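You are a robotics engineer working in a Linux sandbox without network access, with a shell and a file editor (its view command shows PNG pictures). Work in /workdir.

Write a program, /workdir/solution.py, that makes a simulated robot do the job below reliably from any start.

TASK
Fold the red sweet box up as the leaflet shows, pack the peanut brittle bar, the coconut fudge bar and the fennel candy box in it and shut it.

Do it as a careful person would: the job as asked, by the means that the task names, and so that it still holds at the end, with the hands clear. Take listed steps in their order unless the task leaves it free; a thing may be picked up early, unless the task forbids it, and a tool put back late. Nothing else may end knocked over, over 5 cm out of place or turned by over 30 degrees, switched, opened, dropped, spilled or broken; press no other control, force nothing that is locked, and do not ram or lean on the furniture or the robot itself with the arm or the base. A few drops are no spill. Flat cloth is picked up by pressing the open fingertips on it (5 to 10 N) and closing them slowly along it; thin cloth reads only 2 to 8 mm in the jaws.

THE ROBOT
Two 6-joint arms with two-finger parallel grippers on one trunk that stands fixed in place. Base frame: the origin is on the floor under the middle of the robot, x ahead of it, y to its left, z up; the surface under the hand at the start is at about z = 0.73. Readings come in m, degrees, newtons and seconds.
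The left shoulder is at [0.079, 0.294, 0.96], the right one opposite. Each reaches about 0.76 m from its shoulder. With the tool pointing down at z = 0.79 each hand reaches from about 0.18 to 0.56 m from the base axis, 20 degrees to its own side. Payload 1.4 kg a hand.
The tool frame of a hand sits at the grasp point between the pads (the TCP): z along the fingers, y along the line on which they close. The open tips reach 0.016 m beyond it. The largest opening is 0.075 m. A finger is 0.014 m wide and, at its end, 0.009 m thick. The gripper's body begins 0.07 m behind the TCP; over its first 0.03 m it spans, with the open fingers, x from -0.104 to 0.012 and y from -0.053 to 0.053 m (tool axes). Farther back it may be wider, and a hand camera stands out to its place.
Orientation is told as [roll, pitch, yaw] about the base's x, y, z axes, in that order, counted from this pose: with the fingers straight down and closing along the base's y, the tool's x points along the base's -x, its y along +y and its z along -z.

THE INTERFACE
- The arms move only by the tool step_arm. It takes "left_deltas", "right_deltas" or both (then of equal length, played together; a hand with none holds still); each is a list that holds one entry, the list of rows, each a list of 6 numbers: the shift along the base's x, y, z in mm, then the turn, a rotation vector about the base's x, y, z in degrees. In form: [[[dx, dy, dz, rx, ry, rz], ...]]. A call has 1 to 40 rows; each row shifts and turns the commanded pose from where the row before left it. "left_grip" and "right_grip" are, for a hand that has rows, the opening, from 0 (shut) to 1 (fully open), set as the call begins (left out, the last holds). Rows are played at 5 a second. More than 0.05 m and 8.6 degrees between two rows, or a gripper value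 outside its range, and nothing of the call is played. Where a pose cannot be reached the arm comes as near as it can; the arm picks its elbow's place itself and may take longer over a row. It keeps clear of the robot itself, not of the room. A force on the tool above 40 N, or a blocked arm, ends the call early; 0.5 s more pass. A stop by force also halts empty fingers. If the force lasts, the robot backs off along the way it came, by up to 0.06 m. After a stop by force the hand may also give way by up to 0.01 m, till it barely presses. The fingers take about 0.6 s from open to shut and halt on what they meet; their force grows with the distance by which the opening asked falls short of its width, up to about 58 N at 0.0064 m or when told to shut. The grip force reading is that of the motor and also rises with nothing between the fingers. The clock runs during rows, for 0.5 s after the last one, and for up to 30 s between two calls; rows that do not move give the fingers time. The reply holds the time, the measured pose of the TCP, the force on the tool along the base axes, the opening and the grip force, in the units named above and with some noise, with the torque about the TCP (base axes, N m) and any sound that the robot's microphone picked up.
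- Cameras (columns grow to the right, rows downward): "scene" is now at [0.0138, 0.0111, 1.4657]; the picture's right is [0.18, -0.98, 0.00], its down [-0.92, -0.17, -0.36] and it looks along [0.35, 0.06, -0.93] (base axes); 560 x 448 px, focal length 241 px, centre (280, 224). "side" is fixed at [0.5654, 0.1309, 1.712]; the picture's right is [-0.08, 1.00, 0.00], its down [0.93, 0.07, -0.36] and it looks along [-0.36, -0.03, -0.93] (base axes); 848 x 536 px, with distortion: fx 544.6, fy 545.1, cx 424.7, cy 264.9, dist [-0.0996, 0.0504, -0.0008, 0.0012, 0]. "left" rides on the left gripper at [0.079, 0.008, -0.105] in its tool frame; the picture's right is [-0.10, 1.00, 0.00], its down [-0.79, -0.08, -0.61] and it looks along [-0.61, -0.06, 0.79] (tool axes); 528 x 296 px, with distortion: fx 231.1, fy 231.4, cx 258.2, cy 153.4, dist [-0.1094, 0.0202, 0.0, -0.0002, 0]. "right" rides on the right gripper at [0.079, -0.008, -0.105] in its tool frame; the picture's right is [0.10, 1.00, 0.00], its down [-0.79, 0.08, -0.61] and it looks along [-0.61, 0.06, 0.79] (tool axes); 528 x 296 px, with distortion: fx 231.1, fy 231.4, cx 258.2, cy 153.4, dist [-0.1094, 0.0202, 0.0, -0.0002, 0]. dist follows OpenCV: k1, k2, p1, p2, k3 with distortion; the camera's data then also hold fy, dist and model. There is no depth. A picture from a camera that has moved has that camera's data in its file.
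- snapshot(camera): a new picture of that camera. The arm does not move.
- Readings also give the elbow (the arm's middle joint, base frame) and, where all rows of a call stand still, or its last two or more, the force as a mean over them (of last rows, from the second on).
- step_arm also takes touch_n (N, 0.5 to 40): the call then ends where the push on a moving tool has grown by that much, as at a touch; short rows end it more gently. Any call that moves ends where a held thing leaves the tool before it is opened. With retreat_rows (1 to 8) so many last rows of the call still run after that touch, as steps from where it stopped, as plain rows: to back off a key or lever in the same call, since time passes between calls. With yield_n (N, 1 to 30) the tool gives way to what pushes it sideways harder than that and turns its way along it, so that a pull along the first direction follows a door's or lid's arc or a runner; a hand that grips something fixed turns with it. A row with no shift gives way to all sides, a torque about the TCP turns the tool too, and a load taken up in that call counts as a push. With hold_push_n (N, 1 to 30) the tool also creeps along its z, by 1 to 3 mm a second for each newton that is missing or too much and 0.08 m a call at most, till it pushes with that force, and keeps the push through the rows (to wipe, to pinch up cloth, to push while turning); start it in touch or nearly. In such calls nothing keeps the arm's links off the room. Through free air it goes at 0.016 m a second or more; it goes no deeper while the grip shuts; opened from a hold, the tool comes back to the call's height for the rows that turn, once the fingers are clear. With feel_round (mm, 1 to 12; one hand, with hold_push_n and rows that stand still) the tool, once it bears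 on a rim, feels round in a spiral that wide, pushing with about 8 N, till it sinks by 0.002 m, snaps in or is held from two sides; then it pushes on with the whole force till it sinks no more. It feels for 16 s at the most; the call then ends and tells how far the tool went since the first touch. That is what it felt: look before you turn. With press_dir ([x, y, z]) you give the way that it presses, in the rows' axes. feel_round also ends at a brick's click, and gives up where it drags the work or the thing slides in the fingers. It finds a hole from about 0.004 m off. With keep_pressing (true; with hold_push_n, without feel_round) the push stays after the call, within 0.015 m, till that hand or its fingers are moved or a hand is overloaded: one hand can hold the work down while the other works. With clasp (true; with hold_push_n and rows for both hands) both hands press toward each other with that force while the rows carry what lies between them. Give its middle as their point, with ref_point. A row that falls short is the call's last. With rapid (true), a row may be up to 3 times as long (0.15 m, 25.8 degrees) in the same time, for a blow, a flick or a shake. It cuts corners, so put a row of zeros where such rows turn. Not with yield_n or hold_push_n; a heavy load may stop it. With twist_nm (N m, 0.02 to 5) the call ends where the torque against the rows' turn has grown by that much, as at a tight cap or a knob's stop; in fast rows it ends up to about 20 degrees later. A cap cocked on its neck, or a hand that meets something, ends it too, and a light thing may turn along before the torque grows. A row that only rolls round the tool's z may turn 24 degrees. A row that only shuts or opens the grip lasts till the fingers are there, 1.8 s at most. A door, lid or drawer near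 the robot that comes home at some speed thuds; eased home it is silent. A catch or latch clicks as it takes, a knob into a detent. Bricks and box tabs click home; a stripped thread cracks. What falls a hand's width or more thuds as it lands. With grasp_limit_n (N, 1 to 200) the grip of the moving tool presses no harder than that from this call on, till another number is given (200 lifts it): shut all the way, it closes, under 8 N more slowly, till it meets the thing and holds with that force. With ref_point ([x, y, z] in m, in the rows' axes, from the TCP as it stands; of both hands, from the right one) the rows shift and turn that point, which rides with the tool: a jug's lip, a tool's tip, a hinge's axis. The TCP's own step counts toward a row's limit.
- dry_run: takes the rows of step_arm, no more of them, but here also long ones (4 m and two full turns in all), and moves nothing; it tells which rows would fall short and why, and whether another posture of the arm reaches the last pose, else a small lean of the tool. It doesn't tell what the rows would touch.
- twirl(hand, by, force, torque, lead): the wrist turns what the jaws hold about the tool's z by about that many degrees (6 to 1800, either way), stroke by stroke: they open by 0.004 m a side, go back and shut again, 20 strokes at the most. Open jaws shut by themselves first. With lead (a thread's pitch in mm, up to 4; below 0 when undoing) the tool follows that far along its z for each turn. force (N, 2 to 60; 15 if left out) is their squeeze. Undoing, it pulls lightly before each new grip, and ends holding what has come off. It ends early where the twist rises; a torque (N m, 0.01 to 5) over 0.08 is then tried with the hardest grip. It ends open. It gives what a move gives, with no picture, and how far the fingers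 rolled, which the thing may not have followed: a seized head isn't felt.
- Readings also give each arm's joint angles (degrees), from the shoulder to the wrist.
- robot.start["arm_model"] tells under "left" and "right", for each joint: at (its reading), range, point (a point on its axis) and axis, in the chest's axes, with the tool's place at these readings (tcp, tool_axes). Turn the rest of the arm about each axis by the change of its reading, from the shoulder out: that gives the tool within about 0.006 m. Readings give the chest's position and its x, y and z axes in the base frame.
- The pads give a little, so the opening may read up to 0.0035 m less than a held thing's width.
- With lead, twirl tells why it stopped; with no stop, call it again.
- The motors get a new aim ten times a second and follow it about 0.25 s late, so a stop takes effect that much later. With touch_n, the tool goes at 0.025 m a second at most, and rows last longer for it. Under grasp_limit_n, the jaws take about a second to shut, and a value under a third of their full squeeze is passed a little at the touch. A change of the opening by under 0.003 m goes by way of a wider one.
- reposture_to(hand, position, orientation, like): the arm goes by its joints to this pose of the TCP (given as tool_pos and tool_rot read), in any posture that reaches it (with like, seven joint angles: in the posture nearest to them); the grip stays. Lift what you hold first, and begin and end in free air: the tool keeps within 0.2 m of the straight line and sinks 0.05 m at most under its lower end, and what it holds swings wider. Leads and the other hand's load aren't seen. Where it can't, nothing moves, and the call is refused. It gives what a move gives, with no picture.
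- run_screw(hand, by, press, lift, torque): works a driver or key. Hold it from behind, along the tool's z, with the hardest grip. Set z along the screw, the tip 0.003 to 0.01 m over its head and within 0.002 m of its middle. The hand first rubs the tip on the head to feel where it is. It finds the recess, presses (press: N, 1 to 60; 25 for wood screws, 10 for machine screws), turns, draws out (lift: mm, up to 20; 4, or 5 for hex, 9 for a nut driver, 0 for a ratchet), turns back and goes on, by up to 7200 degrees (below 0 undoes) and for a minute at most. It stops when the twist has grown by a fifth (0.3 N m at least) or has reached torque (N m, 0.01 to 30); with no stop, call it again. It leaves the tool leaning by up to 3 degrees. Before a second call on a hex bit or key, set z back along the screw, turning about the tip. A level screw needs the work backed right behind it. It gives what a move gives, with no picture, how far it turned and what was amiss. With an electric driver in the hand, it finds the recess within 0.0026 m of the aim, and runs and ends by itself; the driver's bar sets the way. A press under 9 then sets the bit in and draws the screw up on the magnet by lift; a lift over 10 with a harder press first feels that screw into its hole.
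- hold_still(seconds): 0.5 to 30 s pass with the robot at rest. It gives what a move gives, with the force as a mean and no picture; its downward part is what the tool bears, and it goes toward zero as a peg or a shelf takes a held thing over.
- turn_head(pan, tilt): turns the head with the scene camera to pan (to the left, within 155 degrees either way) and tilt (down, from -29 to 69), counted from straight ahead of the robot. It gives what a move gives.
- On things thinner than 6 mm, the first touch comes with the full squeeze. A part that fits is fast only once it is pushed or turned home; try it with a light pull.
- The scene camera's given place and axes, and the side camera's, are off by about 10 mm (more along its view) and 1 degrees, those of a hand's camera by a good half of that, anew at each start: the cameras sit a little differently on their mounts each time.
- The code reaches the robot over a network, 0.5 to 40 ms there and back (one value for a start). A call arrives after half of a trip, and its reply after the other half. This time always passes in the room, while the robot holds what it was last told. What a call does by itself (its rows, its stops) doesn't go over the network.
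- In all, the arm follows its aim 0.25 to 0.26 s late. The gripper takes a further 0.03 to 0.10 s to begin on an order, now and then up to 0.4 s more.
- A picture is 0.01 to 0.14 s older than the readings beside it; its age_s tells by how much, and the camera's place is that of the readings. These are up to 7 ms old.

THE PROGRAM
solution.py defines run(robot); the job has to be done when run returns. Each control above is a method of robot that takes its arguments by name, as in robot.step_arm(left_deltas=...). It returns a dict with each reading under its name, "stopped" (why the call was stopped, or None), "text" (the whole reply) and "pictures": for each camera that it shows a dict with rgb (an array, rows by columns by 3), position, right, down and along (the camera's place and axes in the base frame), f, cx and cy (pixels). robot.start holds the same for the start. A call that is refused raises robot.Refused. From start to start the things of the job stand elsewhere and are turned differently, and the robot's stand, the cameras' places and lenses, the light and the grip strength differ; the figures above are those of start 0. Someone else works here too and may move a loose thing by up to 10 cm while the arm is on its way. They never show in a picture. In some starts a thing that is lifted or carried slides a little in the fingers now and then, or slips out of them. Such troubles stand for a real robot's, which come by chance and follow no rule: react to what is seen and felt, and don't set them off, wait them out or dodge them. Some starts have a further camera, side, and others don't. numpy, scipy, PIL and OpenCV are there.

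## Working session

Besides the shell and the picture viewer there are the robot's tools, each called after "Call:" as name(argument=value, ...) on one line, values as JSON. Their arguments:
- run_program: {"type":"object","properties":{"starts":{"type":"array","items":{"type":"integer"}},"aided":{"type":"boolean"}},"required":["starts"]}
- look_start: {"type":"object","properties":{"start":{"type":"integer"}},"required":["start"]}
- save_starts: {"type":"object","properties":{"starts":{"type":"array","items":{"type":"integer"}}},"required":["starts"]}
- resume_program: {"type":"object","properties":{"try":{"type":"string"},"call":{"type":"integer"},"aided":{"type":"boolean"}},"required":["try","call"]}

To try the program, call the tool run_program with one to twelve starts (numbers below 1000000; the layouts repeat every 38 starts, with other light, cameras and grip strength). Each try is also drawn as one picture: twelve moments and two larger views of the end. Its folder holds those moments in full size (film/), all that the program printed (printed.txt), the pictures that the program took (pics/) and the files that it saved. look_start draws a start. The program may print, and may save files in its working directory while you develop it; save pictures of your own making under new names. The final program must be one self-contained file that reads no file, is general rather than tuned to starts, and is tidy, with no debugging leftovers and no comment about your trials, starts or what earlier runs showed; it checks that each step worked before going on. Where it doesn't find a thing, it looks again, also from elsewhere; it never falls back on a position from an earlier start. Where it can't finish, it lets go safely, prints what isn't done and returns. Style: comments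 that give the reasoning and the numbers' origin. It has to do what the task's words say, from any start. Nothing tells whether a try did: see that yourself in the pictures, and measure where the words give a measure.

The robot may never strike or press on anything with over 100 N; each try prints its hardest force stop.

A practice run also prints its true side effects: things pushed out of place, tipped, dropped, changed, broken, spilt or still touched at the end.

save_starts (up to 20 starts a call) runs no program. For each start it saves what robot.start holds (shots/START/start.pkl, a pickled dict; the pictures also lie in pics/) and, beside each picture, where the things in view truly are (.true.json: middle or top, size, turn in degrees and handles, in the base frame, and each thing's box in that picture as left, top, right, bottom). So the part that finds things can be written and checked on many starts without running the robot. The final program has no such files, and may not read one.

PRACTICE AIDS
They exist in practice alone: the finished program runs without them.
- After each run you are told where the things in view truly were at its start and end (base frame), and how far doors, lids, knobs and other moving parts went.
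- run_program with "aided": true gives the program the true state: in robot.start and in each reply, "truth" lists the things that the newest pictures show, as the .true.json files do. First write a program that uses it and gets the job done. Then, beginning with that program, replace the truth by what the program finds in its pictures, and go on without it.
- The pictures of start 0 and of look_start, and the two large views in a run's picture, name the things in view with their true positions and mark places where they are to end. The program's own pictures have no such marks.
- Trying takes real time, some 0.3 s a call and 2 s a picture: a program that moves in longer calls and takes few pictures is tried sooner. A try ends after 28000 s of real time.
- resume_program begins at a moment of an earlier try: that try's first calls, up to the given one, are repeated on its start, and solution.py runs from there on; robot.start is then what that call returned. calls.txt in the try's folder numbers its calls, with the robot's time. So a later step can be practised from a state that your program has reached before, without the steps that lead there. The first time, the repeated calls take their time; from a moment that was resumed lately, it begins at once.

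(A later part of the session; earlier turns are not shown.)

```bash
cd /workdir; cat model.py
```

```text
from core import *
TABLE=.73
def mirror(P): return [(-x,y) for x,y in P][::-1]
def both(P): return P+mirror(P)
def flip(P): return [(x,-y) for x,y in P][::-1]
EAR=[(89.9,62.8),(142,62.8),(145.3,65.5),(145.3,106),(123,119.5),(89.9,122.8)]
# name: parent, point on the crease, direction from the crease to the free end, outline
PANELS={'base':(None,(0,0),(0,0),both([(93.3,-59),(93.3,59)])),
 'front':('base',(0,-59),(0,-1),both([(0,-113.5),(7.4,-116.6),(10.5,-124),(89.9,-123.5),(89.9,-59)])),
 'back':('base',(0,59),(0,1),both([(89.9,59),(89.9,123.8)])),
 'lid':('back',(0,123.8),(0,1),both([(82,123.8),(82,238.5)])),
 'flap':('lid',(0,238.5),(0,1),both([(78.3,238.5),(78.3,279),(75.8,288),(69,294.8),(60,297.3)]))}
for s,n in ((1,'R'),(-1,'L')):
    m=(lambda P:P) if s>0 else mirror
    PANELS.update({'fear'+n:('front',(89.9*s,0),(s,0),m(flip(EAR))),'bear'+n:('back',(89.9*s,0),(s,0),m(EAR)),
     'outer'+n:('base',(93.3*s,0),(s,0),m([(93.3,-60.3),(158.3,-60.3),(158.3,60.3),(93.3,60.3)])),
     'top'+n:('outer'+n,(158.3*s,0),(s,0),m([(158.3,-56),(165.1,-56),(165.1,56),(158.3,56)])),
     'inner'+n:('top'+n,(165.1*s,0),(s,0),m([(165.1,-56),(228.5,-54),(228.5,54),(165.1,56)])),
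     'wing'+n:('lid',(82*s,0),(s,0),m([(82,126.5),(95,129.5),(108,137.5),(124,153.5),(138.5,175),(138.5,212.5),(82,232)]))})
TRUTH={'front':'front wall','back':'back wall','lid':'lid','flap':'tuck flap'}
for n,w in (('R','right'),('L','left')): TRUTH.update({'fear'+n:w+' front ear','bear'+n:w+' back ear','outer'+n:w+' outer wall','top'+n:w+' wall top','inner'+n:w+' inner wall','wing'+n:w+' lid wing'})
def frames(ang):
    """flat blank (mm) -> box frame (mm), for each panel"""
    F={}
    for n,(par,c,d,_) in PANELS.items():
        if par is None: F[n]=(np.zeros(3),np.eye(3)); continue
        r=rot(np.array([d[1],-d[0],0])*ang.get(n,0)*DEG); c=np.array([*c,1.5]); t,R=F[par]; F[n]=(t+R@(c-r@c),R@r)
    return F
def tool(z,y):
    z=np.array(z,float); z/=np.linalg.norm(z); y=np.array(y,float); y-=z*(y@z); y/=np.linalg.norm(y); return np.c_[np.cross(y,z),y,z]
def hand_points(w):
    P=[];L=[]
    for s in (1,-1):
        for z,x0,x1,t in ((16,-5,6,9),(8,-11,6,9),(0,-19,6,9),(-13,-30,6,9),(-26,-41,6,13),(-40,-52,6,19),(-55,-65,6,19)):
            for x in np.linspace(x0,x1,int((x1-x0)/12)+2):
                for y in (0,t): P.append((x,s*(w/2+y),z)); L.append('finger')
    for z in (-70,-85,-100):
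        for x in np.linspace(-104,12,7):
            for y in np.linspace(-53,53,7):
                if z==-70 or abs(y)>52 or x in (-104,12): P.append((x,y,z)); L.append('body')
    for z in (-130,-160,-190):
        for a in np.arange(0,360,30)*DEG: P.append((-45+40*np.cos(a),40*np.sin(a),z)); L.append('body')
    for x in (30,50): P.append((x,0,-120)); L.append('cam')
    a=np.array([-.61,0,.79]); u=np.array([.79,0,.61])
    for i in (-21,21):
        for j in (-21,21):
            for k in (0,-25): P.append(np.array([79,j,-105])+i*u+k*a); L.append('cam')
    return np.array(P,float),np.array(L)
def panel_dist(X,name,F):
    t,R=F[name]; Y=(X-t)@R; V=np.array(PANELS[name][3],float); E=np.roll(V,-1,0)-V
    d=Y[:,None,:2]-V; u=np.clip((d*E).sum(2)/np.maximum((E*E).sum(1),1e-9),0,1); e=np.linalg.norm(d-u[...,None]*E,axis=2).min(1)
    c=E[:,0]*d[...,1]-E[:,1]*d[...,0]; y0=V[:,1]<=Y[:,1,None]; y1=np.roll(y0,-1,1); ins=((y0&~y1&(c>0)).sum(1)-(~y0&y1&(c<0)).sum(1))!=0
    return np.hypot(np.where(ins,0,e),Y[:,2]-1.5)-1.5
def on(panel,ang,tip,z,y,pt=(0,0,16)):
    t,R=frames(ang)[panel]; Rt=R@tool(z,y); return t+R@np.array(tip,float)-Rt@np.array(pt,float),Rt
def at(P,R,pt=(0,0,16)): return np.array(P,float)-R@np.array(pt,float),R
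def turned(pose,c,w):
    r=rot(np.array(w,float)*DEG); c=np.array(c,float); return c+r@(pose[0]-c),r@pose[1]
def shifted(pose,d): return pose[0]+d,pose[1]
def backed(pose,d): return pose[0]-d*pose[1][:,2],pose[1]
sin=lambda a:np.sin(a*DEG)
cos=lambda a:np.cos(a*DEG)
class Dev(Bot):
    """poses in the box frame, mm"""
    def begin(s,start):
        cal=pickle.load(open('/workdir/v/cal18.pkl','rb'))
        for h,a in s.arm.items(): a.cal=cal[start,h]; a.aim=a.pose()
        s.locate()
    def locate(s): s.pb,s.Rb=s.box()
    def W(s,pose): return s.pb+s.Rb@pose[0]*MM,s.Rb@pose[1]
    def B(s,pose): return s.Rb.T@(pose[0]-s.pb)/MM,s.Rb.T@pose[1]
    def aim(s,h): return s.B(s.arm[h].aim)
    def mv(s,h,*poses,grip=None,F=None,pt=(0,0,16),**kw):
        if F is not None: kw['push']=(s.Rb@np.array((0,0,-F) if np.isscalar(F) else F,float),np.array(pt)*MM)
        if grip is not None: kw[h+'_grip']=grip/75
        return s.go(**{h:[s.W(p) for p in poses] or [s.arm[h].aim]},**kw)
    def swing(s,h,pose,grip=None,**kw):
        if grip is not None: kw[h+'_grip']=grip/75
        return s.go(**{h:s.arm[h].swing(*s.W(pose))},step=.05,turn=8.5,**kw)
    def sh(s,h,tag='',pt=(0,0,16)):
        a=s.arm[h]; p,R=s.B(a.pose()); pa,Ra=s.aim(h); pt=np.array(pt,float); t=s.truth['red sweet box']; pb,Rb=s.box()
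        now={k:round(s.truth[n].get('now',0)) for k,n in TRUTH.items() if n in s.truth}; old=getattr(s,'shown',{}); ch={k:v for k,v in now.items() if abs(v-old.get(k,0))>1}; s.shown={**old,**ch}; an=' '.join(f'{k}={v}' for k,v in ch.items())
        print(s.n,f'{s.clock:.0f}s',tag,h[0],np.round(p+R@pt).astype(int),'err',np.round(p+R@pt-pa-Ra@pt).astype(int),np.round(rotvec(R@Ra.T)/DEG).astype(int),'F',np.round(s.Rb.T@a.force).astype(int),f'w{a.width*1000:.1f}/{a.squeeze:.0f}',an,'| box',np.round(s.Rb.T@(np.array(t['centre'])-s.pb)/MM).astype(int),round(rotvec(Rb@s.Rb.T)[2]/DEG,1),t['tilt'])
def guard(f):
    def run(robot):
        try: f(robot)
        except Stop: print('ABORT')
    return run
def pinch(panel,ang,tip,pitch,flip=1,s=(0,1),out=(1,0)):
    z=-(cos(pitch)*np.array([*s,0.])+sin(pitch)*np.array([*out,0.]))
    return on(panel,ang,(*tip,1.5),z,(0,0,flip))
def drag(b,goal,pts,N=7):
    d0=np.arctan2(b.Rb[1,0],b.Rb[0,0])/DEG; p0=b.pb.copy(); g=np.array([*goal[:2],TABLE]); dd=(goal[2]-90-d0+180)%360-180
    def pose(h,t,z):
        P,R=pts[h]; Rb=rz(d0+dd*t); p,R=at((*P,z),R); return p0+(g-p0)*t+Rb@p*MM,Rb@R
    b.go(**{h:b.arm[h].swing(*pose(h,0,35)) for h in pts},step=.05,turn=8.5,left_grip=0,right_grip=0)
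    b.go(**{h:pose(h,0,4) for h in pts},step=.01); b.go(**{h:pose(h,0,3) for h in pts},push=(np.array([0,0,-N]),np.array([0,0,.016])))
    b.go(**{h:[pose(h,t,3) for t in np.linspace(0,1,12)[1:]] for h in pts},step=.015)
    b.go(**{h:pose(h,1,40) for h in pts},push=(np.zeros(3),np.zeros(3)),step=.012); b.locate()
def straddle(b,h,E,n,pitch,sg,T,G=17,N=18,hold=2,gap=4):
    """E: point of the edge, n: outward normal (box frame)"""
    n=np.array([*n,0.]); up=np.array([0,0,1.]); ax=np.cross(n,up)
    R=tool(-up,sg*n); R=R@ry(pitch); lean=lambda t:rot(ax*t*DEG)@R; xo=5*np.sign(-pitch) if pitch else 0
    A=(xo,sg*37.5,16); P=np.array([*E,0.])+n*gap; W=lambda:b.arm[h].width*1000
    b.swing(h,at(P+30*up,lean(-6),A),grip=75); b.mv(h,at(P+8*up,lean(-6),A),at(P+2*up,lean(-6),A),step=.006)
    b.mv(h,at(P,lean(-6),A),F=.5,pt=A); P=P-n*(gap+1)
    b.mv(h,at(P,lean(-6),A),F=np.array([0,0,-.5])-n*.5,pt=A,step=.003)
    b.mv(h,at(P,lean(-2.5),A),F=14,pt=(xo,-sg*10,16))
    b.mv(h,grip=0,grasp_limit_n=9,wait=5); w=W(); b.sh(h,'shut',(xo,sg*w/2,16)); ok=w>55
    if ok:
        Bp=(xo,-sg*(w/2+9),16); p,Rn=b.B(b.arm[h].pose()); Q=p+Rn@Bp; Q[2]=3
        b.mv(h,*[at(Q+n*t*.1,lean(t),Bp) for t in np.r_[0,np.linspace(4,T,8)]],F=N,pt=Bp,grip=0,grasp_limit_n=G,turn=7); b.sh(h,'tilt',(xo,-sg*(W()/2+9),16)); ok=W()>48
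        if hold and ok: b.hold(hold)
    b.mv(h,backed(b.aim(h),8),F=0,grip=75,step=.008); b.mv(h,backed(b.aim(h),20),step=.02); b.swing(h,at(P-20*n+70*up,lean(10),A)); b.sh(h,'free'); b.locate()
    return ok
def ang(b,k): return b.truth[TRUTH[k]]['now']
def carried(b,pose,goal,t):
    """pose in the box frame, with the box t of the way to goal"""
    d0=np.arctan2(b.Rb[1,0],b.Rb[0,0])/DEG; dd=(goal[2]-90-d0+180)%360-180; r=rz(dd*t)
    return b.Rb.T@(np.array([*goal[:2],TABLE])-b.pb)/MM*t+r@pose[0],r@pose[1]
def bdir(b): return (np.arctan2(b.Rb[1,0],b.Rb[0,0])/DEG+90+180)%360-180
def shove(b,h,P,a):
    R=tool((0,0,-1),(-1,0,0)); P=np.array([*P,0.]); c=np.array([0,59,0.]); c=c-(P-c)*150**2/((P-c)@(P-c)); p0=at(P,R)
    b.swing(h,shifted(p0,(0,0,30)),grip=0); b.mv(h,shifted(p0,(0,0,2)),step=.01); b.mv(h,p0,F=.3)
    b.mv(h,*[turned(p0,c,(0,0,t)) for t in np.linspace(0,a,8)[1:]],step=.015); b.mv(h,shifted(b.aim(h),(0,0,30)),F=0,step=.012); b.sh(h,'shoved'); b.locate()
def slide(b,h,goal,P=(40,0),N=6):
    R=tool((0,0,-1),(-1,0,0)); p0=at((*P,3),R); d=b.Rb.T@(np.array([*goal[:2],TABLE])-b.pb)/MM
    b.swing(h,shifted(p0,(0,0,30)),grip=0); b.mv(h,shifted(p0,(0,0,2)),step=.01); b.mv(h,p0,F=N)
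    b.mv(h,shifted(p0,d),step=.012); b.mv(h,shifted(b.aim(h),(0,0,30)),F=0,step=.012); b.sh(h,f'slid {d.round()}'); b.locate()
def scoop(b,h,f,psi,th,edge,sgn,w=50):
    nrm=np.array([0,sgn*sin(psi),-cos(psi)]); off=max(w/2,edge*sin(psi-th)+7) if psi>th+5 else w/2
    p0=shifted(f(psi),nrm*(off-w/2))
    b.swing(h,backed(p0,45),grip=w); b.mv(h,p0,step=.012); b.sh(h,'in')
    b.mv(h,shifted(f(psi),nrm*(off-w/2)*.5),f(psi),grip=0,grasp_limit_n=200,step=.008,wait=2); b.sh(h,'shut')
def setbox(b,goal): b.pb=np.array([*goal[:2],TABLE]); b.Rb=rz(goal[2]-90)
def bend(b,h,f,a0,a1,goal=None,F=5):
    n=int(abs(a1-a0)/5)+1
    b.mv(h,*[carried(b,f(a0+(a1-a0)*t),goal,t) if goal else f(a0+(a1-a0)*t) for t in np.arange(1,n+1)/n],F=F,turn=6,step=.012)
    if goal: setbox(b,goal)
    b.sh(h,f'bent {a1}')
def cage(b,goal,pts):
    R=tool((0,0,-1),(-1,0,0)); P={h:at((*p,0),R) for h,p in pts.items()}
    b.go(**{h:b.arm[h].swing(*b.W(shifted(P[h],(0,0,35)))) for h in P},step=.05,turn=8.5,left_grip=0,right_grip=0)
    b.go(**{h:b.W(shifted(P[h],(0,0,2))) for h in P},step=.008); b.go(**{h:b.W(P[h]) for h in P},push=(np.array([0,0,-3.]),np.array([0,0,.016])))
    b.go(**{h:[b.W(carried(b,P[h],goal,t)) for t in np.linspace(0,1,12)[1:]] for h in P},step=.012)
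    b.go(**{h:b.W(shifted(carried(b,P[h],goal,1),(0,0,40))) for h in P},push=(np.zeros(3),np.zeros(3)),step=.012); b.locate(); print('caged',b.pb*1000,bdir(b))
def radius(b,h,a):
    p,R=b.B(b.arm[h].pose()); r=((p+16*R[:,2])[2]-1.5)/sin(a); print('r',round(r,1)); return r
def unit(v): v=np.array(v,float); return v/np.linalg.norm(v)
HAND={1:'right',-1:'left'}
def hand(s,lean,pitch,yaw=0):
    """body leaning outward (side s) and toward the front; yaw 0: camera to the front, 90: camera outward"""
    return ry(s*lean)@rx(pitch)@rz(s*yaw)@tool((0,0,-1),(-1,0,0))
def holder(b,s,P,R,N=16):
    h=HAND[s]; p=at((*P,3),R); b.swing(h,shifted(p,(0,0,100)),grip=0); b.mv(h,shifted(p,(0,0,4)),step=.02); b.mv(h,p,F=N); b.sh(h,'holds')
EARKEYS={1:[(-20,58,5,25,35),(30,55,10,30,35),(70,42,27,55,32),(110,33,24,90,27),(140,36,22,90,25),(175,36,26,90,25)],
        -1:[(-20,35,0,90,35),(70,35,0,90,32),(140,35,-8,90,20),(175,35,-15,90,20)]}
def earpose(s,e,a,th,r=40):
    K=np.array(EARKEYS[e],float); l,p,y,z=[np.interp(a,K[:,0],K[:,i]) for i in range(1,5)]; n=np.array([s*sin(a),e*cos(a),0])
    return at(np.array([s*89.9,e*(59+z*cos(th)),z])+r*np.array([s*cos(a),-e*sin(a),0])+n*(1.5+np.hypot(6*sin(a),9*cos(a))),hand(s,l,p,y))
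def ear(b,s,e,top=172,F=5,hold=0):
    h=HAND[s]; th=ang(b,'back' if e>0 else 'front'); P=lambda a:earpose(s,e,a,th)
    b.swing(h,shifted(P(-20),(s*40,0,30)),grip=0); b.mv(h,P(-20),step=.015); b.sh(h,'at')
    for a0,a1,f in ((-20,60,1),(60,120,2),(120,150,3),(150,top,F)):
        b.mv(h,*[P(a) for a in np.linspace(a0,a1,int((a1-a0)/12)+2)[1:]],F=np.array([-s*sin(a1),-e*cos(a1),0])*f); b.sh(h,f'ear {a1}')
    if hold: b.hold(hold)
    b.mv(h,*[P(a) for a in np.linspace(top,110,6)[1:]],F=0); q=shifted(P(110),(s*25,0,0)); b.mv(h,q,shifted(q,(s*45,0,25))); b.sh(h,'free'); b.locate()
def scoop2(b,h,f,psi,th,edge,sgn,r0,r1,w=50):
    nrm=np.array([0,sgn*sin(psi),-cos(psi)]); off=max(w/2,edge*sin(psi-th)+7) if psi>th+5 else w/2
    p0=shifted(f(psi,r0),nrm*(off-w/2))
    b.swing(h,backed(p0,45),grip=w); b.mv(h,p0,step=.012); b.sh(h,'in')
    b.mv(h,f(psi,r0),f(psi,r1),grip=18,grasp_limit_n=200,step=.004); b.mv(h,grip=0,wait=2); b.sh(h,'shut')
def letgo(b,s,up=60):
    h=HAND[s]; b.mv(h,backed(b.aim(h),10),F=0); b.mv(h,shifted(b.aim(h),(0,0,up)))
def park(b,s): b.go(**{HAND[s]:b.arm[HAND[s]].swing(np.array([.3,-.3*s,.9]),DOWN)},step=.05,turn=8.5)
def walls(b,mid=(.39,-.14,-42),goal=(.41,-.11,-2)):
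    h='right'
    for k in range(3):
        if ang(b,'front')>18: break
        straddle(b,h,(20,-59-65*cos(ang(b,'front'))),(0,-1),-15,1,48)
    F=lambda a,r:pinch('front',{'front':a},(-35,-59-r),22,-1,(0,-1)); f=lambda a:F(a,r)
    scoop2(b,h,F,45,ang(b,'front'),67,-1,44,40); r=40; bend(b,h,f,45,90); r=radius(b,h,90); bend(b,h,f,90,146); b.hold(12); b.sh(h); bend(b,h,f,146,86,mid,F=0)
    b.mv(h,grip=24,wait=1); b.mv(h,backed(f(86),50)); b.sh(h,'free'); b.locate(); b.mv(h,shifted(b.aim(h),(130,40,20))); b.save()
    holder(b,-1,(-190,-20),hand(-1,5,32,0),10); b.locate()
    for k in range(4):
        if ang(b,'back')>18: break
        straddle(b,h,(117,59+61*cos(ang(b,'back'))),(0,1),-10,-1,48)
    E=lambda a,r:pinch('bearR',{'back':a},(127,59+r),22,-1); e=lambda a:E(a,r)
    scoop2(b,h,E,45,ang(b,'back'),57,1,43,39); r=39; bend(b,h,e,45,80); r=radius(b,h,80); letgo(b,-1,70); park(b,-1)
    bend(b,h,e,80,140,goal); b.hold(12); b.sh(h); bend(b,h,e,140,84,F=0)
    b.mv(h,grip=24,wait=1); b.mv(h,backed(e(84),50)); b.sh(h,'free'); b.locate()
def sidepinch(s,o,a,r=38,y=0,pit=30):
    n='R' if s>0 else 'L'; t=(a-o)/2; T,R=frames({'outer'+n:o,'top'+n:t,'inner'+n:t})['inner'+n]
    return at(T+R@np.array([s*(165.1+r),y,1.5]),hand(s,90-a,pit,0))
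def rollpose(s,x,z,lean,w,y=-15,pit=20):
    """x, z: pad-side tip of the inner finger"""
    R=hand(s,lean,pit,0); return at((s*x,y,z),R,(0,s*w/2,16))
def sidelift(b,s):
    h=HAND[s]; n='R' if s>0 else 'L'; A=lambda:sum(ang(b,k+n) for k in ('outer','top','inner'))
    for k in range(3):
        if A()>12: break
        straddle(b,h,(s*(165+63.4*cos(A())),-15),(s,0),-25,-s,44)
    w=50; off=max(w/2,66*sin(45-A())+7); p0=shifted(sidepinch(s,0,45,46),np.array([s*sin(45),0,-cos(45)])*(off-w/2))
    b.swing(h,backed(p0,45),grip=w); b.mv(h,p0,step=.012); b.sh(h,'in')
    b.mv(h,sidepinch(s,0,45,46),sidepinch(s,0,45,40),grip=18,grasp_limit_n=200,step=.004); b.mv(h,grip=0,wait=2); b.sh(h,'shut')
    def go(o0,a0,o1,a1,F):
        b.mv(h,*[sidepinch(s,o0+(o1-o0)*t,a0+(a1-a0)*t,40) for t in np.linspace(0,1,13)[1:]],F=F,turn=6,step=.012); b.sh(h,f'side {o1} {a1}')
    go(0,45,0,108,3); go(0,108,90,115,(-s*2,0,-1)); b.hold(4); go(90,115,50,100,0)
    b.mv(h,grip=24,wait=1); b.mv(h,backed(b.aim(h),45)); b.mv(h,shifted(b.aim(h),(s*60,0,0))); b.sh(h,'free'); b.locate()
def roll(b,s,w=44):
    h=HAND[s]; n='R' if s>0 else 'L'; o=ang(b,'outer'+n); a=o+ang(b,'top'+n)+ang(b,'inner'+n)
    def P(o,a,lean,r=40):
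        T,R=frames({'outer'+n:o,'top'+n:(a-o)/2,'inner'+n:(a-o)/2})['inner'+n]; q=T+R@np.array([s*(165.1+r),0,0])
< truncated lines 214-398 >
...t,F in ((205,72,2),(220,75,2),(235,78,2),(250,80,2)):
        T,R=frames({'outerR':90,'topR':t,'innerR':A-90-t})['innerR']; Q=T+R@(165.1+r,0,0); d=np.array([95-Q[0],Q[2]-z0]); w=np.hypot(*d); O=(0,-s*w/2,16)
        b.mv(h,at((s*95,y,z0),hand(s,np.arctan2(d[1],d[0])/DEG,pit,0),O),grip=w,F=F,step=.006,turn=4,grasp_limit_n=200); b.sh(h,f'A {A}',O)
    r=b.mv(h,at((s*90,y,z0-2),hand(s,0,pit,0)),grip=0,F=2,wait=8); b.sh(h,'shut'); print([l for l in r['text'].split('\n') if not l.startswith(('left','right','chest','clock'))][:3])
    b.hold(3); b.sh(h)
    b.mv(h,grip=30,F=0,wait=3); b.sh(h,'open'); b.mv(h,shifted(b.aim(h),(0,-15,75)),step=.015); b.sh(h,'free'); b.locate()
def twotips(s,o,t,i,w=None,r=39,v=29,y=-8,pit=25,lean=None):
    F=frames({'outerR':o,'topR':t,'innerR':i}); O=F['outerR'][0]+F['outerR'][1]@(93.3+v,0,0); Q=lambda r:F['innerR'][0]+F['innerR'][1]@(165.1+r,0,0)
    if w: rs=np.arange(15,60.); r=rs[np.argmin([abs(np.linalg.norm(Q(r)-O)-w) for r in rs])]
    d=Q(r)-O; w=w or np.linalg.norm(d); l=np.arctan2(d[2],-d[0])/DEG if lean is None else lean
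    return at((s*Q(r)[0],y,Q(r)[2]),hand(s,min(l,70),pit,0),(6,s*w/2,16)),w,l,r
def roll(b,s):
    h=HAND[s]; n='R' if s>0 else 'L'; o,t,i=[ang(b,k+n) for k in ('outer','top','inner')]; w=72; O=lambda w:(6,-s*w/2,16)
    P=[twotips(s,u,t+3,i+2,w)[0] for u in np.linspace(o,90,8)]; P[0]=backed(P[0],12)
    b.swing(h,backed(P[0],45),grip=w); b.mv(h,P[0],step=.015); b.sh(h,'at',O(w))
    b.mv(h,*P[1:5],F=(-s*3,0,0),pt=O(w),step=.008,turn=4); b.sh(h,'half',O(w))
    b.mv(h,*P[5:],F=(-s*6,0,0),pt=O(w),step=.008,turn=4); b.sh(h,'up',O(w))
    for A,t,F in ((170,62,6),(190,70,5),(210,74,4),(230,77,3),(248,80,2)):
        p,w,l,r=twotips(s,91,t,A-91-t); b.mv(h,p,grip=w,F=(-s*F,0,-2),pt=O(w),step=.006,turn=4,grasp_limit_n=200); b.sh(h,f'A {A}',O(w))
    r=b.mv(h,at((s*90,-8,27),hand(s,0,25,0),(6,0,16)),grip=0,F=3,wait=8); b.sh(h,'shut'); print([l for l in r['text'].split('\n') if not l.startswith(('left','right','chest','clock'))][:3])
    b.hold(3); b.sh(h)
    b.mv(h,grip=30,F=0,wait=3); b.sh(h,'open'); b.mv(h,shifted(b.aim(h),(0,-15,75)),step=.015); b.sh(h,'free'); b.locate()
def side(b,s):
    h=HAND[s]; n='R' if s>0 else 'L'; A=lambda:sum(ang(b,k+n) for k in ('outer','top','inner'))
    for k in range(3):
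        if A()>12: break
        straddle(b,h,(s*(165+63.4*cos(A())),-15),(s,0),-25,-s,44)
    w=50; off=max(w/2,66*sin(45-A())+7); p0=shifted(sidepinch(s,0,45,46),np.array([s*sin(45),0,-cos(45)])*(off-w/2))
    b.swing(h,backed(p0,45),grip=w); b.mv(h,p0,step=.012); b.sh(h,'in')
    b.mv(h,sidepinch(s,0,45,46),sidepinch(s,0,45,40),grip=18,grasp_limit_n=200,step=.004); b.mv(h,grip=0,wait=2); b.sh(h,'shut')
    def go(o0,a0,o1,a1,F):
        b.mv(h,*[sidepinch(s,o0+(o1-o0)*t,a0+(a1-a0)*t,40) for t in np.linspace(0,1,11)[1:]],F=F,turn=6,step=.012); b.sh(h,f'side {o1} {a1}')
    go(0,45,92,104,(-s*1,0,0)); b.hold(3); go(92,104,50,70,0); b.mv(h,grip=30,wait=2); b.sh(h,'open')
    topfold(b,s,ang(b,'outer'+n))
def roll(b,s):
    h=HAND[s]; n='R' if s>0 else 'L'; o,t,i=[ang(b,k+n) for k in ('outer','top','inner')]; w=72; O=lambda w:(6,-s*w/2,16)
    P=[twotips(s,u,t+3,i+2,w)[0] for u in np.linspace(o,90,8)]; P[0]=backed(P[0],12)
    b.swing(h,backed(P[0],45),grip=w); b.mv(h,P[0],step=.015); b.sh(h,'at',O(w))
    b.mv(h,*P[1:5],F=(-s*3,0,0),pt=O(w),step=.008,turn=4); b.sh(h,'half',O(w))
    b.mv(h,*P[5:],F=(-s*6,0,0),pt=O(w),step=.008,turn=4); b.sh(h,'up',O(w))
    for A,t,F in ((170,62,6),(190,70,5),(210,74,4),(230,77,3),(248,80,2)):
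        p,w,l,r=twotips(s,91,t,A-91-t); b.mv(h,p,grip=w,F=(-s*F,0,-2),pt=O(w),step=.006,turn=4,grasp_limit_n=200); b.sh(h,f'A {A}',O(w))
    P=lambda z:at((s*90,-8,z),hand(s,0,25,0),(6,0,16))
    b.mv(h,P(27),grip=0,F=3,wait=8); b.sh(h,'shut')
    b.mv(h,P(27),grip=0,grasp_limit_n=14,wait=4)
    for z,F in ((26,12),(25,20),(22,24)):
        r=b.mv(h,P(z),F=F,step=.002,wait=2); b.sh(h,f'F{F}',(6,0,16))
        if 'click' in r.get('heard',''): break
def carry(b,h,goal,F=3):
    p=b.B(b.arm[h].pose()); b.mv(h,*[carried(b,b.aim(h),goal,t) for t in np.linspace(0,1,9)[1:]],F=F,step=.015,turn=5); setbox(b,goal); b.sh(h,'carried'); b.locate()
def frontpose(s,x=46,lean=45,z=45,pit=0): return at((s*x,-59,z),hand(s,lean,0,90))
def holdfront(b,s,F=8,**k):
    h=HAND[s]; p=frontpose(s,**k); b.swing(h,shifted(backed(p,50),(0,0,25)),grip=34); b.mv(h,backed(p,30),p,step=.015); b.mv(h,grip=0,grasp_limit_n=200,wait=3); b.mv(h,F=F); b.sh(h,'holds'); b.locate()
def unhold(b,s):
    h=HAND[s]; b.mv(h,F=0); b.mv(h,grip=26,wait=2); b.mv(h,shifted(backed(b.aim(h),45),(0,0,15))); b.locate()
def home(b,s):
    h=HAND[s]; P=lambda z,w=9:at((s*94.8,-8,z),hand(s,0,25,0),(6,-s*w/2,16))
    b.mv(h,P(22,34),grip=34,F=(-s*2,0,-4),step=.004,wait=2); b.sh(h,'open',(6,-s*17,16))
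    b.mv(h,P(22,22),grip=22,F=(-s*2,0,0),wait=2); b.sh(h,'22',(6,0,16))
    b.mv(h,P(22),grip=0,grasp_limit_n=200,F=0,wait=5); b.sh(h,'shut',(6,0,16))
    b.mv(h,P(22),grip=0,grasp_limit_n=14,wait=4)
    for z,F in ((22,12),(21,19),(19,24)):
        r=b.mv(h,P(z),F=F,step=.002,wait=2); b.sh(h,f'F{F}',(6,0,16))
        if 'click' in r.get('heard',''): break
def angles(b): return {k:b.truth[n]['now'] for k,n in TRUTH.items() if n in b.truth}
def wing(b,s,lean=62,w=55,r=41,v=190):
    h=HAND[s]; n='wingR' if s>0 else 'wingL'; A=angles(b); A['lid']=0; Rh=rx(A['back']-90)@hand(s,lean,0,90); sg=-np.sign(Rh[1,1]); TP=np.array((0,sg*(w/2+4.5),16))
    def P(a):
        t,R=frames({**A,n:a})[n]; Q=finger_points(w); Q=Q[Q[:,1]*sg>0]; Y=(Q-TP)@Rh.T@R+(s*(82+r),v,0); off=Y[inside(Y,n),2].max()
        return at(t+R@np.array([s*(82+r),v,-off]),Rh,TP)
    b.swing(h,shifted(backed(P(-15),40),(s*30,0,0)),grip=w); b.mv(h,P(-15),step=.015); b.sh(h,'at',TP)
    for a0,a1,F in ((-15,30,2.5),(30,80,3),(80,135,3)):
        b.mv(h,*[P(a) for a in np.linspace(a0,a1,6)[1:]],F=np.array([-s*sin(a1),-cos(a1),0])*F,pt=TP,step=.012); b.sh(h,f'wing {a1}',TP)
    t,R=frames(A)['lid']; C=at(t+R@(s*46,v,5),Rh)
    b.mv(h,C,F=0,grip=0,grasp_limit_n=200,wait=4); b.sh(h,'shut'); b.hold(4)
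    b.mv(h,grip=60,wait=2); b.mv(h,shifted(b.aim(h),(s*75,-10,0)),step=.015); b.sh(h,'out'); b.mv(h,backed(b.aim(h),40)); b.locate()
def resync(b,h):
    a=b.arm[h]; a.cmd=a.nominal; a.qc=a.q.copy(); a.qd=a.q.copy(); a.aim=a.pose(); a.push=(np.zeros(3),np.zeros(3)); a.lead=np.zeros(6)
def insist(b,h,pt,d,cap=8,tol=2.5):
    """raise the push along d (box frame) till the point has got to its aim"""
    a=b.arm[h]; d=b.Rb@unit(d); pt=np.array(pt,float)
    for _ in range(3):
        p,R=a.pose(); e=(a.aim[0]+a.aim[1]@pt*MM-p-R@pt*MM)@d; _,_,A,P=a.fk(a.q); j=cross(A,p+R@pt*MM-P)@d; F=a.push[0]+d*e/(j@(j/STIFF))
        if abs(e)<tol*MM or np.linalg.norm(F)>cap: break
        b.mv(h,F=b.Rb.T@F,pt=pt)
    return a.push[0]@d
def wing(b,s,lean=62,w=55,r=46,v=181):
    h=HAND[s]; n='wingR' if s>0 else 'wingL'; A=angles(b); A['lid']=0; Rh=rx(A['back']-90)@hand(s,lean,0,90); sg=-np.sign(Rh[1,1]); TP=np.array((0,sg*(w/2+4.5),16))
    def P(a):
        t,R=frames({**A,n:a,'lid':8*cos(max(a,0)),'back':A['back']+4*max(cos(a),0)})[n]; Q=finger_points(w); Q=Q[Q[:,1]*sg>0]; Y=(Q-TP)@Rh.T@R+(s*(82+r),v,0); off=Y[inside(Y,n),2].max()
        return at(t+R@np.array([s*(82+r),v,-off]),Rh,TP)
    b.swing(h,shifted(backed(P(-30),40),(s*30,0,0)),grip=w); b.mv(h,P(-30),step=.015); b.sh(h,'at',TP); F=4
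    for a0,a1 in ((-30,20),(20,50),(50,90),(90,135)):
        d=np.array([-s*sin(a1),-cos(a1),0]); b.mv(h,*[P(a) for a in np.linspace(a0,a1,5)[1:]],F=d*F,pt=TP,step=.012); F=insist(b,h,TP,d); b.sh(h,f'wing {a1} {F:.1f}',TP)
    t,R=frames(A)['lid']; C=at(t+R@(s*42,v,5),Rh)
    b.mv(h,C,F=0,grip=0,grasp_limit_n=200,wait=4); b.sh(h,'shut'); b.hold(4)
    b.mv(h,grip=60,wait=2); b.mv(h,shifted(b.aim(h),(s*75,-10,0)),step=.015); b.sh(h,'out'); b.mv(h,backed(b.aim(h),40)); b.locate()
def flapfold(b,s,lean=35,r=33):
    h=HAND[s]; A=angles(b)
    def P(l,f):
        t,R=frames({**A,'lid':l,'flap':f})['flap']; return at(t+R@(0,238.5+r,1.5),R@rx(-90)@hand(s,lean,0,90))
    p=P(A['lid'],0); b.swing(h,shifted(backed(p,40),(0,0,25)),grip=40); b.mv(h,backed(p,30),p,step=.015); b.mv(h,grip=0,grasp_limit_n=200,wait=3); b.sh(h,'shut')
    b.mv(h,F=6); b.mv(h,*[P(-6*t,88*t) for t in np.linspace(0,1,9)[1:]],turn=6,step=.012); b.sh(h,'88'); b.hold(3)
    b.mv(h,*[P(-6+6*t,88-40*t) for t in np.linspace(0,1,5)[1:]],F=0); b.mv(h,grip=34,wait=2); b.mv(h,backed(b.aim(h),55)); b.sh(h,'free'); b.locate()
def shut(b,s,lean=35,r=33,w=46,pit=18):
    h=HAND[s]; A=angles(b); Rh=rx(pit)@hand(s,lean,0,90); sg=-np.sign(Rh[1,1]); TP=np.array((0,sg*(w/2+4.5),16))
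    def P(l,f):
        t,R=frames({**A,'lid':l,'flap':f})['flap']; Q=finger_points(w); Q=Q[Q[:,1]*sg>0]; Y=(Q-TP)@Rh.T@R+(0,238.5+r,0); off=Y[inside(Y,'flap'),2].max()
        return at(t+R@np.array([0,238.5+r,-off]),Rh,TP)
    def go(K0,K1,F,n=5):
        K0,K1=np.array(K0,float),np.array(K1,float); a=A['back']+K1[0]; d=np.array([0,-cos(a),-sin(a)])*F[0]+np.array([0,-sin(a),cos(a)])*F[1]
        b.mv(h,*[P(*(K0+(K1-K0)*t)) for t in np.linspace(0,1,n)[1:]],F=d,pt=TP,step=.01); b.sh(h,f'lid {K1}',TP)
    K=(A['lid'],A['flap']); p=P(*K); b.swing(h,shifted(p,(0,-15,45)),grip=w); b.mv(h,shifted(p,(0,-5,8)),p,step=.015); b.sh(h,'at',TP)
    go(K,(0,85),(6,0)); go((0,85),(2,120),(8,0)); b.hold(2); go((2,120),(30,114),(5,1.5)); go((30,114),(55,112),(5,1.5)); go((55,112),(65,109),(5,1.5)); go((65,109),(73,104),(5,1.5))
    B=(0,-sg*(w/2+4.5),16); p,R=b.B(b.arm[h].pose()); Q=p+R@B; B=(0,-sg*42,16); v=np.hypot(Q[1]-63,Q[2]-68)
    b.mv(h,at(Q,Rh,B),grip=75,F=3,pt=B,step=.004); b.sh(h,'open',B)
    b.mv(h,at((0,-5,78),Rh,B),at((0,-5,68),Rh,B),F=8,pt=B,step=.005); b.sh(h,'down',B); b.hold(5); b.sh(h,'held',B)
    b.mv(h,shifted(b.aim(h),(0,-5,70)),F=0,step=.015); b.sh(h,'free',B); b.hold(10); b.sh(h); print({k:round(v,1) for k,v in angles(b).items()})
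def wedge(s,L,f,rA=34,rB=36,lean=35,back=90):
    F=frames({'back':back,'lid':L,'flap':f}); A=F['flap'][0]+F['flap'][1]@(0,238.5+rA,0); B=F['lid'][0]+F['lid'][1]@(0,238.5-rB,0); d=B-A
    pit=np.arctan2(d[2],d[1])/DEG; return A,B,pit,np.linalg.norm(d)
def shut(b,s,lean=35):
    h=HAND[s]; A0=angles(b); Rh=lambda p:rx(p)@hand(s,lean,0,90); sg=-np.sign(Rh(0)[1,1]); w=56; TA=(6,sg*w/2,16)
    P=lambda L,f,k=90:at(wedge(s,L,f,back=k)[0],Rh(0),TA); print(A0['back'])
    p=shifted(P(A0['lid'],A0['flap'],A0['back']),(0,4,8)); b.swing(h,shifted(p,(0,-10,45)),grip=w); b.mv(h,shifted(p,(0,-3,8)),p,step=.015); b.sh(h,'at',TA)
    b.mv(h,P(2,65,A0['back']),P(8,88,85),F=(0,0,-7),pt=TA,step=.01); b.sh(h,'8 88',TA)
    b.mv(h,P(18,103),P(28,113),F=(0,3,-6),pt=TA,step=.01); b.sh(h,'28 113',TA)
    def G(L):
        A,B,pit,w=wedge(s,L,114); return at((A+B)/2,Rh(pit),(6,0,16))
    b.mv(h,G(30),grip=0,grasp_limit_n=16,F=(0,0,-6),step=.003,wait=5); b.sh(h,'wedge',(6,0,16))
    for L0,L1 in ((30,45),(45,58),(58,70)):
        b.mv(h,*[G(L) for L in np.linspace(L0,L1,4)[1:]],F=(0,0,-6),step=.01); b.sh(h,f'L {L1}',(6,0,16))
    w=b.arm[h].width*1000; p,R=b.B(b.arm[h].pose()); Q=p+R@(6,-sg*w/2,16); TB=(6,-sg*37.5,16)
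    b.mv(h,at(Q,Rh(20),(6,-sg*(w/2+6),16)),grip=w+12,F=4,step=.004); b.sh(h,'ease',(6,-sg*(w/2+6),16))
    b.mv(h,at(Q,Rh(0),TB),grip=75,F=4,pt=TB,step=.008); b.sh(h,'open',TB)
    b.mv(h,at((0,-22,80),Rh(0),TB),at((0,-24,68),Rh(0),TB),F=12,pt=TB,step=.005); b.sh(h,'down',TB); b.hold(8); b.sh(h,'held',TB)
    b.mv(h,shifted(b.aim(h),(0,-5,70)),F=0,step=.015); b.sh(h,'free',TB); b.hold(10); b.sh(h); print({k:round(v,1) for k,v in angles(b).items()})
def shut(b,s,lean=35):
    h=HAND[s]; A0=angles(b); Rh=lambda p:rx(p)@hand(s,lean,0,90); sg=-np.sign(Rh(0)[1,1]); TA=lambda w:(6,sg*w/2,16); k=A0['back']
    P=lambda L,f,k,w,r=33:at(wedge(s,L,f,r,back=k)[0],Rh(0),TA(w))
    p=shifted(P(A0['lid'],A0['flap'],k,54),(0,4,8)); b.swing(h,shifted(p,(0,-5,45)),grip=54); b.mv(h,p,step=.015); b.sh(h,'at',TA(54))
    b.mv(h,P(2,65,k,54),P(8,92,k,54),F=(0,0,-6),pt=TA(54),step=.01); b.sh(h,'8 92',TA(54))
    b.mv(h,P(10,97,86,40,38),grip=40,grasp_limit_n=200,wait=1); b.sh(h,'40',TA(40))
    b.mv(h,P(20,108,90,40,37),P(30,113,90,40,34),F=(0,0,-7),pt=(6,0,16),step=.01); b.sh(h,'30 113',TA(40))
    def G(L):
        A,B,pit,w=wedge(s,L,114); return at((A+B)/2,Rh(pit),(6,0,16))
    b.mv(h,G(32),grip=0,grasp_limit_n=16,F=(0,0,-6),step=.003,wait=5); b.sh(h,'wedge',(6,0,16))
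    for L0,L1 in ((32,45),(45,58),(58,70)):
        b.mv(h,*[G(L) for L in np.linspace(L0,L1,4)[1:]],F=(0,0,-5),step=.01); b.sh(h,f'L {L1}',(6,0,16))
    w=b.arm[h].width*1000; p,R=b.B(b.arm[h].pose()); Q=p+R@(6,-sg*w/2,16); TB=(6,-sg*37.5,16)
    b.mv(h,at(Q,Rh(20),(6,-sg*(w/2+6),16)),grip=w+12,F=4,step=.004); b.sh(h,'ease',(6,-sg*(w/2+6),16))
    b.mv(h,at(Q,Rh(0),TB),grip=75,F=4,pt=TB,step=.008); b.sh(h,'open',TB)
    b.mv(h,at((0,-22,80),Rh(0),TB),at((0,-24,68),Rh(0),TB),F=12,pt=TB,step=.005); b.sh(h,'down',TB); b.hold(8); b.sh(h,'held',TB)
    b.mv(h,shifted(b.aim(h),(0,-5,70)),F=0,step=.015); b.sh(h,'free',TB); b.hold(10); b.sh(h); print({k:round(v,1) for k,v in angles(b).items()})
def roof(s,L,f,rA,pit,back=90,lean=35):
    """both fingertips on the roof that lid and flap make"""
    F=frames({'back':back,'lid':L,'flap':f}); A=F['flap'][0]+F['flap'][1]@(0,238.5+rA,0); t,R=F['lid']; d=np.array([0,cos(pit),sin(pit)]); w=(t-A)@R[:,2]/(d@R[:,2])
    return at(A+d*w/2,rx(pit)@hand(s,lean,0,90),(6,0,16)),w
def shut(b,s,lean=35):
    h=HAND[s]; A0=angles(b); Rh=lambda p:rx(p)@hand(s,lean,0,90); sg=-np.sign(Rh(0)[1,1]); TA=lambda w:(6,sg*w/2,16); k=A0['back']
    P=lambda L,f,k,w,r=33:at(wedge(s,L,f,r,back=k)[0],Rh(0),TA(w))
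    p=shifted(P(A0['lid'],A0['flap'],k,54),(0,4,8)); b.swing(h,shifted(p,(0,-5,45)),grip=54); b.mv(h,p,step=.015); b.sh(h,'at',TA(54))
    b.mv(h,P(2,65,k,54),P(6,92,k,54),F=(0,0,-5),pt=TA(54),step=.01); b.sh(h,'6 92',TA(54))
    b.mv(h,P(8,97,k,40,38),grip=40,grasp_limit_n=200,wait=1); b.sh(h,'40',TA(40))
    p,w=roof(s,12,114,42,0,88); b.mv(h,p,F=(0,2.5,-6),pt=(6,0,16),step=.006,wait=3); b.sh(h,f'12 114 {w:.0f}',TA(40))
    for L,r,pit in ((25,42,0),(36,42,0),(46,42,5),(56,41,10),(66,39,14)):
        p,w=roof(s,L,114,r,pit); b.mv(h,p,grip=w,F=(0,1.5,-6),pt=(6,0,16),step=.008); b.sh(h,f'L {L} {w:.0f}',TA(w))
    for _ in range(5):
        q,R=b.B(b.arm[h].pose()); zA=(q+R@TA(w))[2]; L=np.arccos((zA-66.3+39)/114.7)/DEG; print('L est',L)
        if L>66: break
        b.mv(h,shifted(b.aim(h),(0,0,-min(8,(68-L)*1.8))),step=.004); b.sh(h,'more',TA(w))
    w=b.arm[h].width*1000; p,R=b.B(b.arm[h].pose()); Q=p+R@(6,-sg*w/2,16); TB=(6,-sg*37.5,16)
    b.mv(h,at(Q,Rh(4),(6,-sg*w/2,16)),F=4,pt=TB,step=.004); b.sh(h,'ease',(6,-sg*w/2,16))
    b.mv(h,at(Q,Rh(0),TB),grip=75,F=4,pt=TB,step=.004); b.sh(h,'open',TB)
    b.mv(h,at((0,Q[1]-3,68),Rh(0),TB),F=10,pt=TB,step=.005); b.sh(h,'down',TB); b.hold(8); b.sh(h,'held',TB)
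    b.mv(h,shifted(b.aim(h),(0,-5,70)),F=0,step=.015); b.sh(h,'free',TB); b.hold(10); b.sh(h); print({k:round(v,1) for k,v in angles(b).items()})
```

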